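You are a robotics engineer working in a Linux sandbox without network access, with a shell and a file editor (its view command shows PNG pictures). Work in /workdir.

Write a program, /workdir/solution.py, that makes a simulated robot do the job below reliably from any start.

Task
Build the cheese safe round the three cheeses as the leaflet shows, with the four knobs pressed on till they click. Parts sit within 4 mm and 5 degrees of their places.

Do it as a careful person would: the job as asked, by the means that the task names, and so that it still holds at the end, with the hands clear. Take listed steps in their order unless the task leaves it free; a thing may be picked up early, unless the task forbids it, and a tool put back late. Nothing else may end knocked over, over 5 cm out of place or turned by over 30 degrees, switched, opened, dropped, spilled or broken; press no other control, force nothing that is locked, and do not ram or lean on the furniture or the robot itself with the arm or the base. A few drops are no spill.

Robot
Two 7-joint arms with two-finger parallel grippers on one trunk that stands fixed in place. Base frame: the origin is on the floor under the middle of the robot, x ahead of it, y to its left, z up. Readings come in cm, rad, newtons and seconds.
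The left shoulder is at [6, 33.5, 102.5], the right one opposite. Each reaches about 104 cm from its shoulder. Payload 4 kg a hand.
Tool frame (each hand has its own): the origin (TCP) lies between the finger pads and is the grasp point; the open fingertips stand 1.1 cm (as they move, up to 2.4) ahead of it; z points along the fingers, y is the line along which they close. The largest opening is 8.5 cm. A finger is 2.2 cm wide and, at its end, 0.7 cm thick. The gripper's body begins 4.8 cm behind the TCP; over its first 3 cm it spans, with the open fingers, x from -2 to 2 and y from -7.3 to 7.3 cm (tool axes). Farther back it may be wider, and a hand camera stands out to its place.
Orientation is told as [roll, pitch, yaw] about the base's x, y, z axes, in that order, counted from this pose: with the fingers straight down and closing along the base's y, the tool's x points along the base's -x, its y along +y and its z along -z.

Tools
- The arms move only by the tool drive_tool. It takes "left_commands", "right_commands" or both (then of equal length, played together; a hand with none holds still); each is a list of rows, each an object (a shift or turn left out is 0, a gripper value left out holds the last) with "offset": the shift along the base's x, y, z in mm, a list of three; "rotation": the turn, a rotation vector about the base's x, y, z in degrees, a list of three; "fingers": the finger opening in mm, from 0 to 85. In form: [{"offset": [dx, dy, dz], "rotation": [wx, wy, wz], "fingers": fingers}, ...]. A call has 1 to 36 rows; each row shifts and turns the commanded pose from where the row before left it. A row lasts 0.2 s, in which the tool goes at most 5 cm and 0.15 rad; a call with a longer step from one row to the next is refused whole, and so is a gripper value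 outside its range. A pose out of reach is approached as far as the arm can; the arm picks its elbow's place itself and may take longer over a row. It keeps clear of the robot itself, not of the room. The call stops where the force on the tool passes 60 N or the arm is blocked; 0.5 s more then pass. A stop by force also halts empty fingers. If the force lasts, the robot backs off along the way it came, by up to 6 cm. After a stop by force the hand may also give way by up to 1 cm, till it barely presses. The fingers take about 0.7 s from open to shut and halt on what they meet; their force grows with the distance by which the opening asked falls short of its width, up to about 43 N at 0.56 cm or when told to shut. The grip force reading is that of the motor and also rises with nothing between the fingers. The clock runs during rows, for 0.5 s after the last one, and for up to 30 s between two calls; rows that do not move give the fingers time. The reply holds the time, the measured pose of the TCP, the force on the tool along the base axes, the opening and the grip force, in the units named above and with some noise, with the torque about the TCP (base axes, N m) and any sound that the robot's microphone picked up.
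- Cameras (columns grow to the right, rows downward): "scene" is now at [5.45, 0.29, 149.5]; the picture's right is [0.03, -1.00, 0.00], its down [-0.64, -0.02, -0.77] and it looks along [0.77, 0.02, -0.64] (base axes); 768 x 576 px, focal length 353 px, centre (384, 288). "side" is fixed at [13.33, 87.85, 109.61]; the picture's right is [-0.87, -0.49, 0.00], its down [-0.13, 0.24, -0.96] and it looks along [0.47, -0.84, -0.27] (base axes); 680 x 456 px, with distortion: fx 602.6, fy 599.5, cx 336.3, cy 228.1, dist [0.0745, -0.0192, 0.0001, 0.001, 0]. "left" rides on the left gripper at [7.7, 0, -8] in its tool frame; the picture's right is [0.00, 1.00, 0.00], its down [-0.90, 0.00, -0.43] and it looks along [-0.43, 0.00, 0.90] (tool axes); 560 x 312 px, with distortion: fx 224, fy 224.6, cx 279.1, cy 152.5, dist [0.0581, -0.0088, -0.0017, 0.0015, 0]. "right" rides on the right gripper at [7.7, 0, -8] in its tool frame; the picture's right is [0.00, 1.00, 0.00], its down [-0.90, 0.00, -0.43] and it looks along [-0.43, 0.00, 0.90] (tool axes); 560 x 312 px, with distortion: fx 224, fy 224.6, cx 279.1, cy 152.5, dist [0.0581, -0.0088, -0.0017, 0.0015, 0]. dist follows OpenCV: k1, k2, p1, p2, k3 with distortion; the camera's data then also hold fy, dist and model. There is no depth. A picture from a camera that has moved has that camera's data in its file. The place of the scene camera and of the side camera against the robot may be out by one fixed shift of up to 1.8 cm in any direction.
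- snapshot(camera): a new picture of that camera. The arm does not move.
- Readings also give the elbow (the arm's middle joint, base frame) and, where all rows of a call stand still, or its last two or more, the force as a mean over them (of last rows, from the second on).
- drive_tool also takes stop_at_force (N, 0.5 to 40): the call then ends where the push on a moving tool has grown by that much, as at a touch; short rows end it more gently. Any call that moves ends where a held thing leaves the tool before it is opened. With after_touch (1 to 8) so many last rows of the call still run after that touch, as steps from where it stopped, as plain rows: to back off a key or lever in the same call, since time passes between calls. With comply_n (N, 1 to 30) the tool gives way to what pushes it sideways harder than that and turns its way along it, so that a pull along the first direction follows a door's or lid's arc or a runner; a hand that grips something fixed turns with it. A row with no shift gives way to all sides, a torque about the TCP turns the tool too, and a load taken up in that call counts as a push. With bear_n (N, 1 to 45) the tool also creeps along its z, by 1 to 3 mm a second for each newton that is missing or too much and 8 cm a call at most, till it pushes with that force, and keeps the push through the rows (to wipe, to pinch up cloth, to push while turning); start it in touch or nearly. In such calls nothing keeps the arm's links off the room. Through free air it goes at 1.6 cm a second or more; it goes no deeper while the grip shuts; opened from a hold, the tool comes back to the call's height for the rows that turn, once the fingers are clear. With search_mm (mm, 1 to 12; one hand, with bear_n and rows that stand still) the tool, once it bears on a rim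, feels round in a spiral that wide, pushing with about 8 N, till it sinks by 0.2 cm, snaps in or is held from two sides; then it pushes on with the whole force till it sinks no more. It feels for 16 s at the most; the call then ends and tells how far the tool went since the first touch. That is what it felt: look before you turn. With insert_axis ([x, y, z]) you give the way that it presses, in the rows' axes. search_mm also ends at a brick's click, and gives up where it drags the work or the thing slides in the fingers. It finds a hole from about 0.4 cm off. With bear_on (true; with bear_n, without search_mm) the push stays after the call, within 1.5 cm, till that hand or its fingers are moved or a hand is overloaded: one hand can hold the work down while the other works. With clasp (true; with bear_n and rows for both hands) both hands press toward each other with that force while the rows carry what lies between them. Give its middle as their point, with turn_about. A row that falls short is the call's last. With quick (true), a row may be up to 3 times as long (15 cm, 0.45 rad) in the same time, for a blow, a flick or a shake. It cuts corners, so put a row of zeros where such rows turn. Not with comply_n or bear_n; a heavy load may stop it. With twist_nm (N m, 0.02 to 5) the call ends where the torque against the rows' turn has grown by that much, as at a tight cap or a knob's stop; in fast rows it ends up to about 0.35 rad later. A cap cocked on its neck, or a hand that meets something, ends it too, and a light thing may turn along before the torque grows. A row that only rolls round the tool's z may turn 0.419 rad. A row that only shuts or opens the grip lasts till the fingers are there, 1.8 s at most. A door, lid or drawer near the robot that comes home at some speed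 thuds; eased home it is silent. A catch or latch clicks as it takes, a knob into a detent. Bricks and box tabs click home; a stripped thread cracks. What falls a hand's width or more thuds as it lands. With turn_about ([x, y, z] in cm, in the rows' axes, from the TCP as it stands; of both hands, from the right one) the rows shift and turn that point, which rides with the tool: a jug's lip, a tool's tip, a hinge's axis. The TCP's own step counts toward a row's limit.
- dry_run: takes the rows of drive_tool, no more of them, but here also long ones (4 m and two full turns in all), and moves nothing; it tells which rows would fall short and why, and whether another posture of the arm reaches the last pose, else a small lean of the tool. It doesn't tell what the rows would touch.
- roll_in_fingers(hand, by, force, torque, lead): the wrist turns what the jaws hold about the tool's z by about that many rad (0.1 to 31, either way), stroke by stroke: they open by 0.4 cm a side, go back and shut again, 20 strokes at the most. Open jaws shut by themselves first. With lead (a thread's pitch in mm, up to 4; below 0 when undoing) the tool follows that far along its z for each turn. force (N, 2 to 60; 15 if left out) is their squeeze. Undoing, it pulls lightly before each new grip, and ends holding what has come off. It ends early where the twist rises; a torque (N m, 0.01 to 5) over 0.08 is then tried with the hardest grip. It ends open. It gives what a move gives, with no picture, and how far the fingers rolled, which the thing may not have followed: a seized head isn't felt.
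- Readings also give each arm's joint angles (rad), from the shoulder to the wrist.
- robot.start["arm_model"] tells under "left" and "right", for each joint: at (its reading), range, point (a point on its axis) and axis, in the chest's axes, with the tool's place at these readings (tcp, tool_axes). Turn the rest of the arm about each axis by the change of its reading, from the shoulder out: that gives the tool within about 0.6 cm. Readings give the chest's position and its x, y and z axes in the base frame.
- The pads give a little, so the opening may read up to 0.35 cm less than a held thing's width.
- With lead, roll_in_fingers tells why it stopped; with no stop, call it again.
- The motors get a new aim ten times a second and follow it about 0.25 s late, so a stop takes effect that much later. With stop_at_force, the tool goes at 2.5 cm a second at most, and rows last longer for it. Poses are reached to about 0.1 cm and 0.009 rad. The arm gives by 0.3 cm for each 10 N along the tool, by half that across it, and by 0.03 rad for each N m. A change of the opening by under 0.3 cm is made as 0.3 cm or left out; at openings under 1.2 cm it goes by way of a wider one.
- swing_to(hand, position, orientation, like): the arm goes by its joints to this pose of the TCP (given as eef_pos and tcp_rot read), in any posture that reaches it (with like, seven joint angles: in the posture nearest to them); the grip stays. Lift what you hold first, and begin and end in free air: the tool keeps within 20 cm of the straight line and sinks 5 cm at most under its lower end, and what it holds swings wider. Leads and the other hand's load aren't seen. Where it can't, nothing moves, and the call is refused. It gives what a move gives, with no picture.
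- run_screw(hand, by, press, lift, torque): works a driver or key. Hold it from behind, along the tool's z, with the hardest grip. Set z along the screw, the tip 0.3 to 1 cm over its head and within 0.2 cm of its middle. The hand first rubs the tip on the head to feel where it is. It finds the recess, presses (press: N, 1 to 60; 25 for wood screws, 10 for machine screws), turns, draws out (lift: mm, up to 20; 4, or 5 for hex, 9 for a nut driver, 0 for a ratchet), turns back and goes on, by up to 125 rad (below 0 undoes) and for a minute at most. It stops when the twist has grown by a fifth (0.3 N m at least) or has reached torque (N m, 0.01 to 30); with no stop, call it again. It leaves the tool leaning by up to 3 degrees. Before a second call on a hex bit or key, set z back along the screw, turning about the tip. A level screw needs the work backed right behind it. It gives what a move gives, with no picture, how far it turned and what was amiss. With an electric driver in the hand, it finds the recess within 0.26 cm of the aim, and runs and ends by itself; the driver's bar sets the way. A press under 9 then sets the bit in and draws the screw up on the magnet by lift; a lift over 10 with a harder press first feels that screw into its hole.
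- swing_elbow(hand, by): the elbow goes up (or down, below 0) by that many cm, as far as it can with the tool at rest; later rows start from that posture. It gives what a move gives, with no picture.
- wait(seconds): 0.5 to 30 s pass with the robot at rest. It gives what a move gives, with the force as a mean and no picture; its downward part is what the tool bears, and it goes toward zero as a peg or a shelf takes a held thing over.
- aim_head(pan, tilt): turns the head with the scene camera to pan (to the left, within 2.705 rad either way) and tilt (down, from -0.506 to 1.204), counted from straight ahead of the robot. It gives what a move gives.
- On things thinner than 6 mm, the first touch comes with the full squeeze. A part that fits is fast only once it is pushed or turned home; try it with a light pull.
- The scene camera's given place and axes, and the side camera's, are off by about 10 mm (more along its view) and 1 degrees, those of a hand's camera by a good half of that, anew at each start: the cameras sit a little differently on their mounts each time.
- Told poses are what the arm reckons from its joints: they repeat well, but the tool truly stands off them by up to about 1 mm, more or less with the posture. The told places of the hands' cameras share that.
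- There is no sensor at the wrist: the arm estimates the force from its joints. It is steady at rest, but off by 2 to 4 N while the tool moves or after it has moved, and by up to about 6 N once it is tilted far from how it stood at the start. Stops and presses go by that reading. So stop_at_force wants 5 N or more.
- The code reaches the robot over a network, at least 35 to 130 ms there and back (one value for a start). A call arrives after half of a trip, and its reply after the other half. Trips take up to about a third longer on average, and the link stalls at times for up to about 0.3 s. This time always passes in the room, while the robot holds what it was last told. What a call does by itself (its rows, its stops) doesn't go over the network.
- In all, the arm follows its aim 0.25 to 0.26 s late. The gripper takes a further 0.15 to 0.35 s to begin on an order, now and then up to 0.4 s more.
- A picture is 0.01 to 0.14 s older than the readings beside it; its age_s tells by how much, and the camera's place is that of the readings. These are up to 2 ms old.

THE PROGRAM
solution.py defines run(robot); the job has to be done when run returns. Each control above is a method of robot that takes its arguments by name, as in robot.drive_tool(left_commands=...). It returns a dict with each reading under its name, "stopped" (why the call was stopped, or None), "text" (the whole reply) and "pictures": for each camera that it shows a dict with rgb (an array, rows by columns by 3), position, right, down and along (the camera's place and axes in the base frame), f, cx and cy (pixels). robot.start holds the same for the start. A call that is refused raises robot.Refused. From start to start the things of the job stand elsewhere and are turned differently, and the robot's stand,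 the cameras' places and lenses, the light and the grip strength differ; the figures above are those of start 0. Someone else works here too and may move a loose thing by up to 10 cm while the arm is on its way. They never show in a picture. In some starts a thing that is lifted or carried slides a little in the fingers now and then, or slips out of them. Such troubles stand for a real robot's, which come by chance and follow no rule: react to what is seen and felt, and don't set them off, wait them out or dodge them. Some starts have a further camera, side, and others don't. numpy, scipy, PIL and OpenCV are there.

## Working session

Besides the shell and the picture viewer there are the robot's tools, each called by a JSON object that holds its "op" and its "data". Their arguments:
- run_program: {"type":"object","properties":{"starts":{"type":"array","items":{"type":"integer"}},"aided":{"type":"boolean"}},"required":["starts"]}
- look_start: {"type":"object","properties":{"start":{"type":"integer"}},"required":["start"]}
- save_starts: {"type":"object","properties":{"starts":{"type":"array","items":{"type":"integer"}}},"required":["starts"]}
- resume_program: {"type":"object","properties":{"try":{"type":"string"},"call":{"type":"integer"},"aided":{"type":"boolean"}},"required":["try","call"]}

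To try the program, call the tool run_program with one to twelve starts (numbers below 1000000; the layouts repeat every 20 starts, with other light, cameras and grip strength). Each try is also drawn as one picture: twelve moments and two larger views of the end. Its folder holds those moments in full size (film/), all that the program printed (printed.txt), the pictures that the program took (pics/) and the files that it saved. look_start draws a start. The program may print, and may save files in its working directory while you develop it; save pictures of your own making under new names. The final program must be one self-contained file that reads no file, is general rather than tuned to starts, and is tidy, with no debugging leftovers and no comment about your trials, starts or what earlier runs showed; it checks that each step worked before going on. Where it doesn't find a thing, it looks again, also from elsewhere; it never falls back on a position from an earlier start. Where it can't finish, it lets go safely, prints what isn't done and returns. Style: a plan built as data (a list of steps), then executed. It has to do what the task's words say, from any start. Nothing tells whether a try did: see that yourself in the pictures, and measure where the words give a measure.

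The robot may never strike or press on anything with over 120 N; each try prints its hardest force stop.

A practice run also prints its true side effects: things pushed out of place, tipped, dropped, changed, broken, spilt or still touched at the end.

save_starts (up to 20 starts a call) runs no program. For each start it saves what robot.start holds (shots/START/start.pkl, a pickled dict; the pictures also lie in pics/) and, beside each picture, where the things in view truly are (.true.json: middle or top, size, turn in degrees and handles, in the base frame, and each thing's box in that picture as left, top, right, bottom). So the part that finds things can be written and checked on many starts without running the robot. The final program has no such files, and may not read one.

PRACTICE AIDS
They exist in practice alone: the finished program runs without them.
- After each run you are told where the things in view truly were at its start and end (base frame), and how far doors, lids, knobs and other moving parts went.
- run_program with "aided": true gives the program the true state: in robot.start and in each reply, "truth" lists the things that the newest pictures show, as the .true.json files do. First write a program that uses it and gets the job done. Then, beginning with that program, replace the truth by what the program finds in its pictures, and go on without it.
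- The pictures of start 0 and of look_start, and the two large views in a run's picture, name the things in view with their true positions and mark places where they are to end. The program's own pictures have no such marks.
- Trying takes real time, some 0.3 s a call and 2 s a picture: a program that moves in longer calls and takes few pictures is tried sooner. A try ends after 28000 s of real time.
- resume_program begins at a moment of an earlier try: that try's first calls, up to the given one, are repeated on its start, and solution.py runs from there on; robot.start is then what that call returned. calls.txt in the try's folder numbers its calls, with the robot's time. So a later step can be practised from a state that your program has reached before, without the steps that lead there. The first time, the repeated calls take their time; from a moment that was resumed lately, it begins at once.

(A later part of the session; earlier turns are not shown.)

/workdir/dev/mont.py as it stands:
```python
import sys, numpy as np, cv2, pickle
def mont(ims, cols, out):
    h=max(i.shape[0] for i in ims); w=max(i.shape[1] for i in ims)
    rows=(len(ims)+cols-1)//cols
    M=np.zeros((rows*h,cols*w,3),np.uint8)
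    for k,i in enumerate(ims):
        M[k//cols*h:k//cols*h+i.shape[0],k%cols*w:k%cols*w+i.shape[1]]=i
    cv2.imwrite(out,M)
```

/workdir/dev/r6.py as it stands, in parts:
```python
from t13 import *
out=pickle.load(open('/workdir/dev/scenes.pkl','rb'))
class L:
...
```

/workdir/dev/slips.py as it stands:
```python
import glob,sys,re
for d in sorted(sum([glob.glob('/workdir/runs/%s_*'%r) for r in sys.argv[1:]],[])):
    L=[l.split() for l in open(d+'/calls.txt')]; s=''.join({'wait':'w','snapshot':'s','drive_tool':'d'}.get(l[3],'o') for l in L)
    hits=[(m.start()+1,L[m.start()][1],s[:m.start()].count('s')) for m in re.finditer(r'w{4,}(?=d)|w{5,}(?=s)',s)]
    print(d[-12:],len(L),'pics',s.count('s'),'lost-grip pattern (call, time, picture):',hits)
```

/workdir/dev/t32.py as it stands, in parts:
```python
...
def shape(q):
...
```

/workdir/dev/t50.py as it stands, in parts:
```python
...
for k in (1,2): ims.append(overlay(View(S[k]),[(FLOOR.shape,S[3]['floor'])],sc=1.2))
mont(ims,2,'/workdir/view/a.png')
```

```bash
cd /workdir; cat > /tmp/d66.txt <<'E'
7342 53.0 5.2 -88 55.3 8.2 55.5 1.9 1 49.6 5.1 -88 53.1 5.3 -88 45.8 5.1 -88
18903 52.3 -6.6 -86 54.5 -3.7 54.9 -9.9 5 48.9 -7.0 -86 52.3 -6.6 -86 45.1 -7.1 -86
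45124 59.8 -6.4 -88 62.1 -3.5 62.2 -9.7 2 56.3 -6.5 -88 59.8 -6.4 -88 52.5 -6.6 -88
91285 48.5 -1.0 -94 51.0 1.8 50.7 -4.6 -4 45.1 -0.8 -94 48.5 -1.0 -94 41.3 -0.5 -94
137466 52.8 -7.8 -82 54.8 -4.8 55.6 -11.0 7 49.5 -8.4 -83 52.8 -7.8 -83 45.7 -8.7 -83
250817 48.8 -9.3 -112 52.1 -7.7 49.8 -13.4 -22 45.8 -8.1 -112 48.8 -9.3 -112 42.1 -6.6 -112
333338 59.2 -8.6 -89 61.5 -5.7 61.7 -12.0 2 55.8 -8.8 -89 59.2 -8.6 -89 52.1 -8.8 -89
478159 58.2 -0.5 -88 60.5 2.5 60.7 -3.8 2 54.8 -0.6 -88 58.3 -0.4 -88 51.0 -0.8 -88
562070 53.7 5.8 -88 56.1 8.6 56.1 2.5 2 50.3 5.6 -88 53.7 5.8 -88 46.5 5.5 -88
689431 53.2 5.3 -82 55.2 8.4 56.0 2.2 8 49.9 4.7 -82 53.2 5.3 -82 46.1 4.3 -82
777792 54.1 5.4 -97 56.9 8.0 56.1 1.6 -7 50.7 5.7 -97 54.1 5.4 -97 46.9 6.3 -97
954213 54.2 -1.2 -68 55.4 2.4 57.6 -3.4 22 51.1 -2.5 -67 54.2 -1.2 -68 47.5 -3.9 -68
E
python3 dev/chk.py /tmp/d66.txt; python3 dev/slips.py 066; cmp solution.py runs/066_start954213/solution.py && echo "solution.py unchanged"; python3 - <<'E'
import glob,cv2,sys
sys.path.insert(0,'/workdir/dev')
from mont import mont
ims=[]
for d in sorted(glob.glob('/workdir/runs/06[56]_*')):
    im=cv2.imread(sorted(glob.glob(d+'/film/*.png'))[-1]); h,w=im.shape[:2]
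    c=im[int(h*.33):int(h*.66),int(w*.36):int(w*.69)]; c=cv2.resize(c,(300,225),interpolation=cv2.INTER_CUBIC); cv2.putText(c,d.split('start')[1],(5,18),0,.6,(0,0,255),2); ims.append(c)
mont(ims,6,'/workdir/view/a.png')
E
```

```text
7342 mm off: cam 1.2 wedge 0.2 gouda 0.2 roof 1.4 door 1.5 | deg -1.0 0.0 0.0 0.0
18903 mm off: cam 0.6 wedge 0.8 gouda 1.6 roof 0.0 door 0.2 | deg 1.0 0.0 0.0 0.0
45124 mm off: cam 0.2 wedge 1.2 gouda 1.0 roof 0.0 door 1.2 | deg 0.0 0.0 0.0 0.0
91285 mm off: cam 2.0 wedge 0.6 gouda 0.4 roof 0.0 door 0.2 | deg 0.0 0.0 0.0 0.0
137466 mm off: cam 1.1 wedge 1.7 gouda 1.4 roof 0.0 door 1.1 | deg -1.0 -1.0 -1.0 -1.0
250817 mm off: cam 1.0 wedge 0.7 gouda 1.7 roof 0.0 door 0.2 | deg 0.0 0.0 0.0 0.0
333338 mm off: cam 0.8 wedge 0.6 gouda 1.4 roof 0.0 door 1.2 | deg 1.0 0.0 0.0 0.0
478159 mm off: cam 1.2 wedge 0.2 gouda 0.2 roof 1.4 door 0.5 | deg 0.0 0.0 0.0 0.0
562070 mm off: cam 1.3 wedge 1.2 gouda 0.8 roof 0.0 door 0.5 | deg 0.0 0.0 0.0 0.0
689431 mm off: cam 0.1 wedge 0.8 gouda 1.4 roof 0.0 door 0.3 | deg 0.0 0.0 0.0 0.0
777792 mm off: cam 1.4 wedge 1.4 gouda 1.2 roof 0.0 door 0.6 | deg 0.0 0.0 0.0 0.0
954213 mm off: cam 1.1 wedge 1.1 gouda 0.6 roof 0.0 door 0.2 | deg 0.0 1.0 0.0 0.0
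_start137466 853 pics 125 lost-grip pattern (call, time, picture): []
6_start18903 936 pics 129 lost-grip pattern (call, time, picture): [(544, '832.2', 83), (566, '858.5', 85), (646, '976.0', 96)]
_start250817 869 pics 123 lost-grip pattern (call, time, picture): []
_start333338 908 pics 130 lost-grip pattern (call, time, picture): []
6_start45124 881 pics 129 lost-grip pattern (call, time, picture): []
_start478159 894 pics 131 lost-grip pattern (call, time, picture): []
_start562070 885 pics 128 lost-grip pattern (call, time, picture): []
_start689431 871 pics 122 lost-grip pattern (call, time, picture): []
66_start7342 923 pics 127 lost-grip pattern (call, time, picture): [(326, '516.9', 50)]
_start777792 868 pics 123 lost-grip pattern (call, time, picture): []
6_start91285 878 pics 131 lost-grip pattern (call, time, picture): []
_start954213 861 pics 123 lost-grip pattern (call, time, picture): []
solution.py unchanged
```

View /workdir/view/a.png

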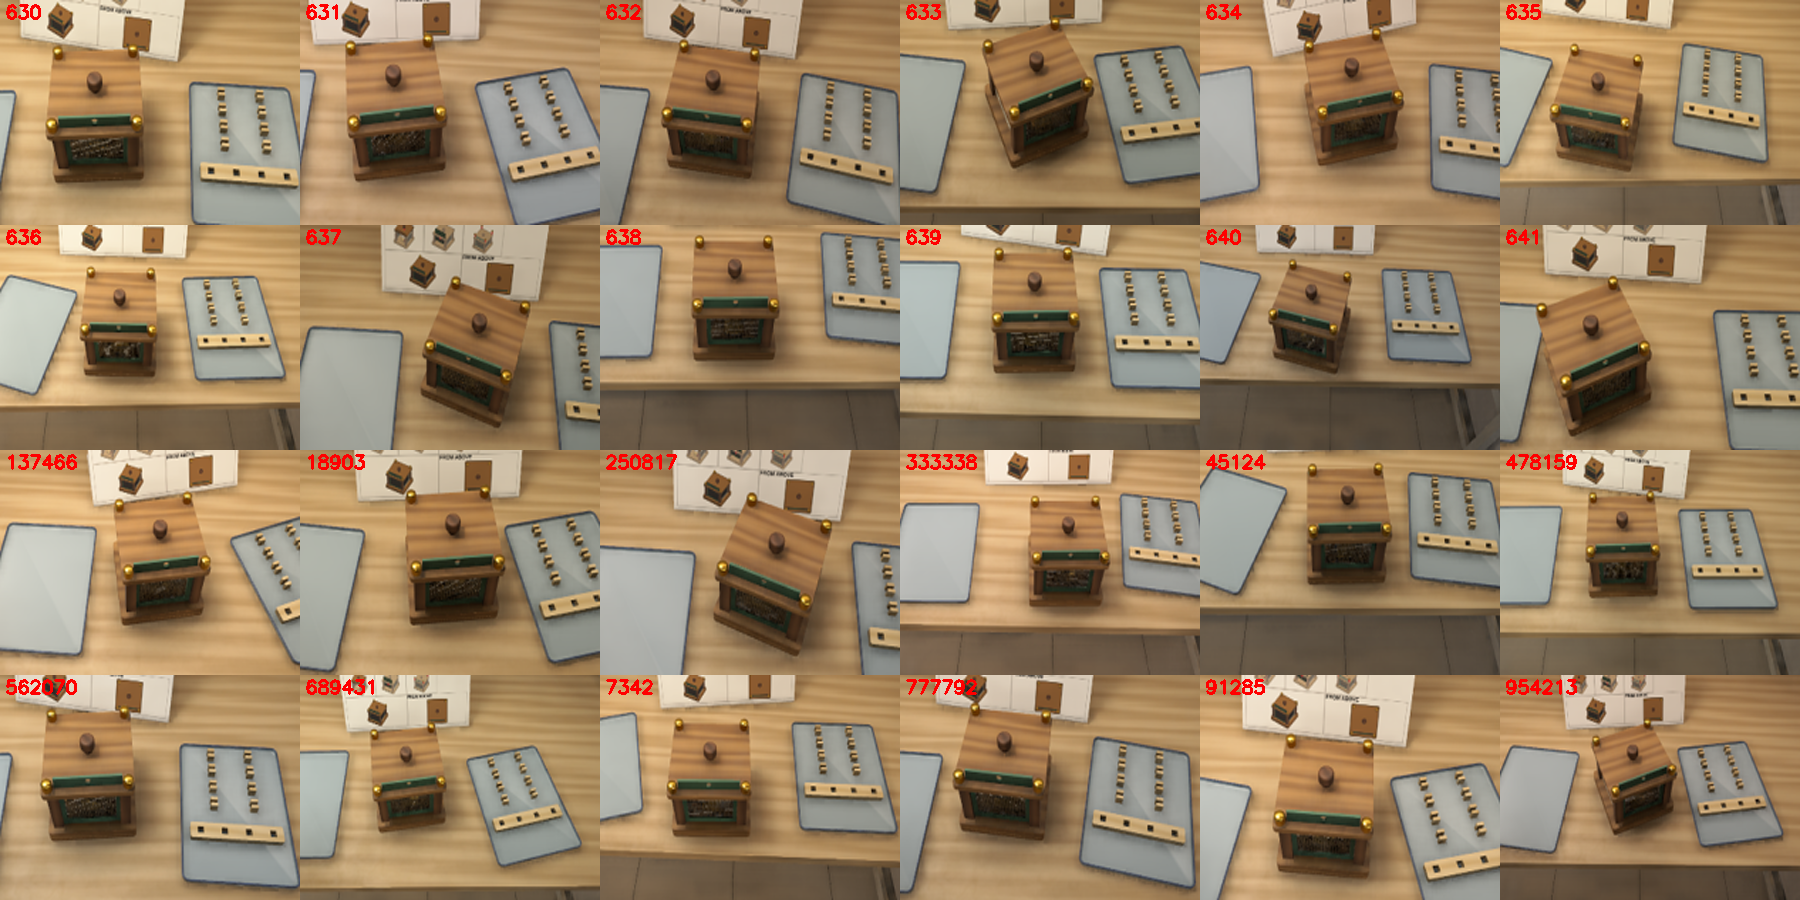

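```bash
cd /workdir; python3 - <<'E'
import glob,cv2,sys,os
sys.path.insert(0,'/workdir/dev')
from mont import mont
ims=[]
for d,k in (('066_start18903',83),('066_start18903',85),('066_start18903',96),('066_start7342',50)):
    P=sorted((int(os.path.basename(f).split('_')[0]),f) for f in glob.glob(f'/workdir/runs/{d}/pics/*.png') if '/000_' not in f)
    for n,f in P[k-1:k+2]:
        im=cv2.imread(f); im=cv2.resize(im[::-1,::-1] if im.shape[0]==312 else im,(560,312)); cv2.putText(im,f'{d[9:]} pic {n} '+f.split('_')[-1][:-4],(5,18),0,.55,(0,255,255),1); ims.append(im)
mont(ims,3,'/workdir/view/a.png')
E
sed -n 300,345p runs/066_start7342/calls.txt | awk '{printf "%s:%s ", $1,$4}'; echo; grep -n "#" solution.py | grep -iE "start|trial|run [0-9]|debug|todo" ; grep -n "print(" solution.py
```

```text
300:drive_tool 301:drive_tool 302:wait 303:wait 304:wait 305:drive_tool 306:drive_tool 307:wait 308:wait 309:wait 310:drive_tool 311:drive_tool 312:wait 313:wait 314:wait 315:drive_tool 316:drive_tool 317:wait 318:wait 319:wait 320:drive_tool 321:drive_tool 322:wait 323:wait 324:wait 325:drive_tool 326:wait 327:wait 328:wait 329:wait 330:drive_tool 331:drive_tool 332:drive_tool 333:drive_tool 334:drive_tool 335:drive_tool 336:drive_tool 337:wait 338:snapshot 339:drive_tool 340:drive_tool 341:wait 342:snapshot 343:drive_tool 344:drive_tool 345:wait 
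2135:            print(f"Stopped: {trouble}. Not done: " + "; ".join(s.what for s in PLAN[number:]))
2137:    print("The cheese safe is built.")
```

View /workdir/view/a.png

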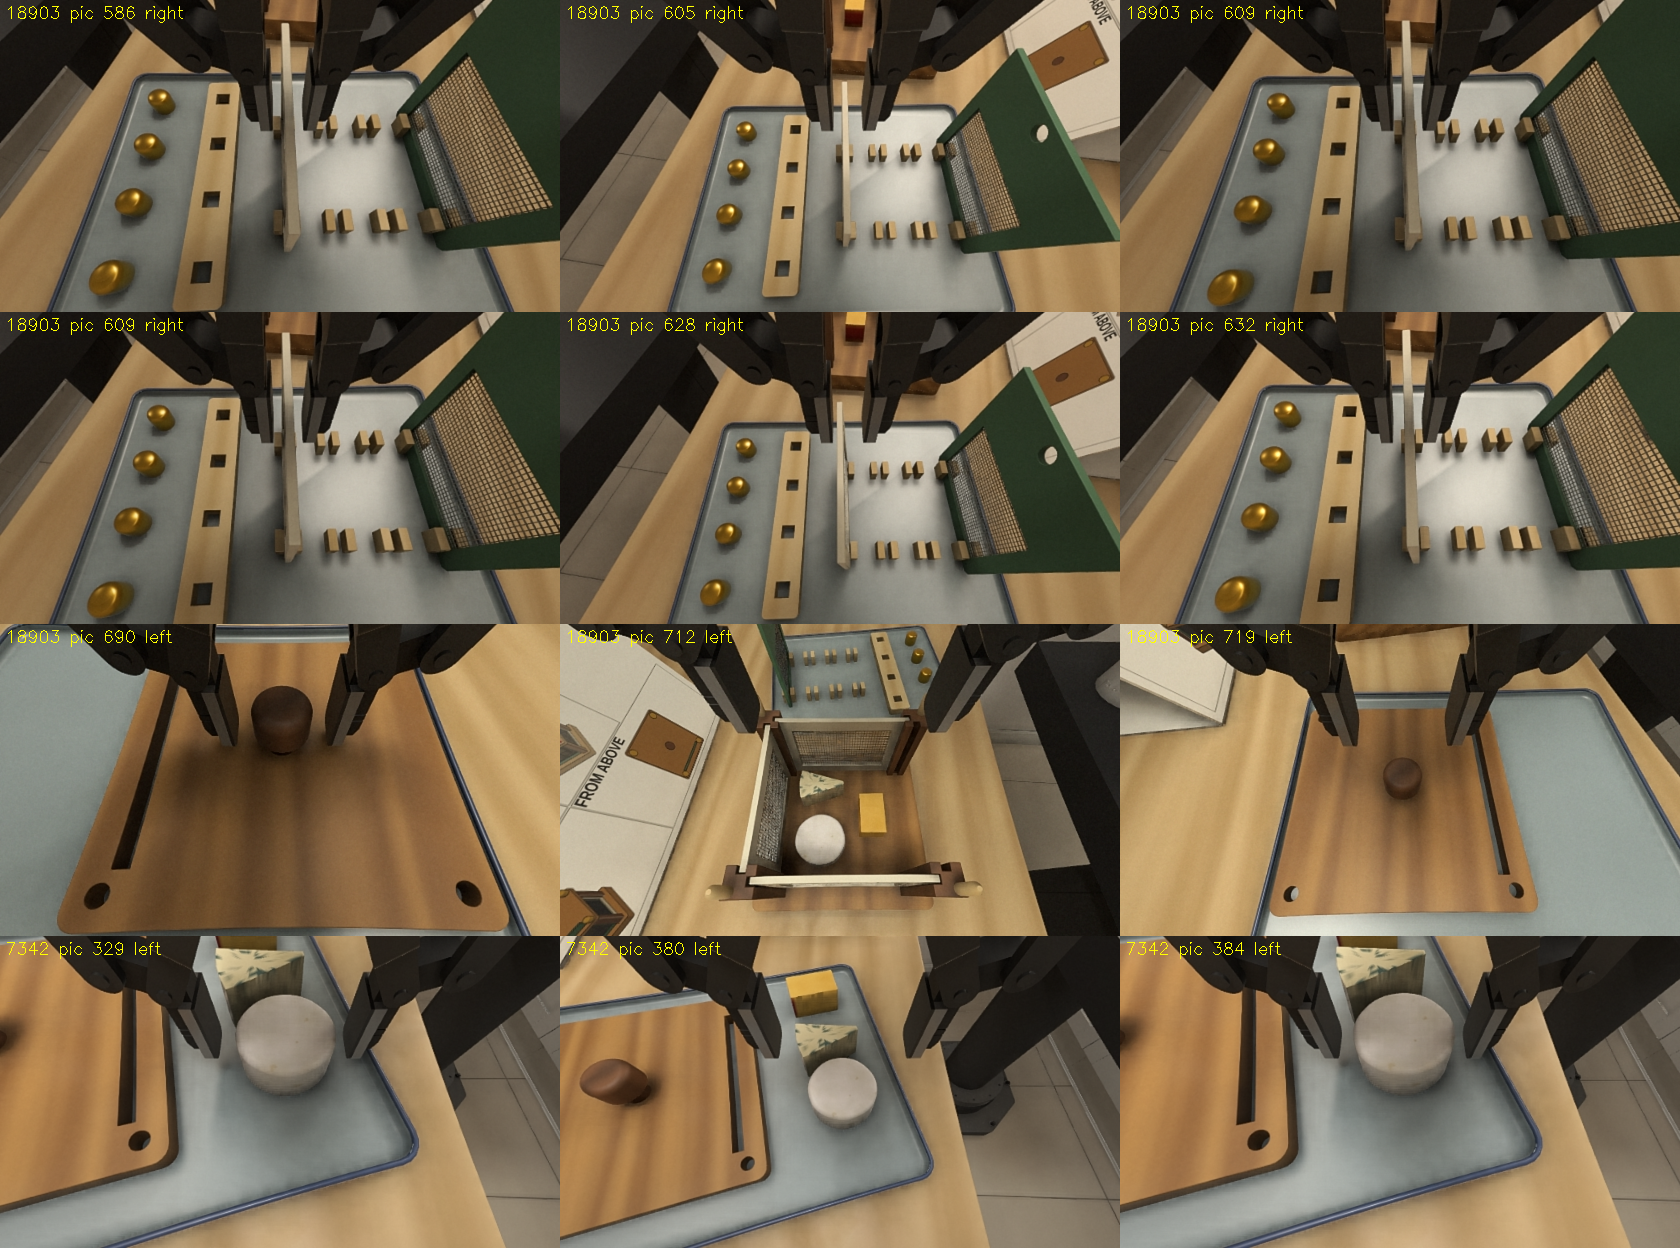

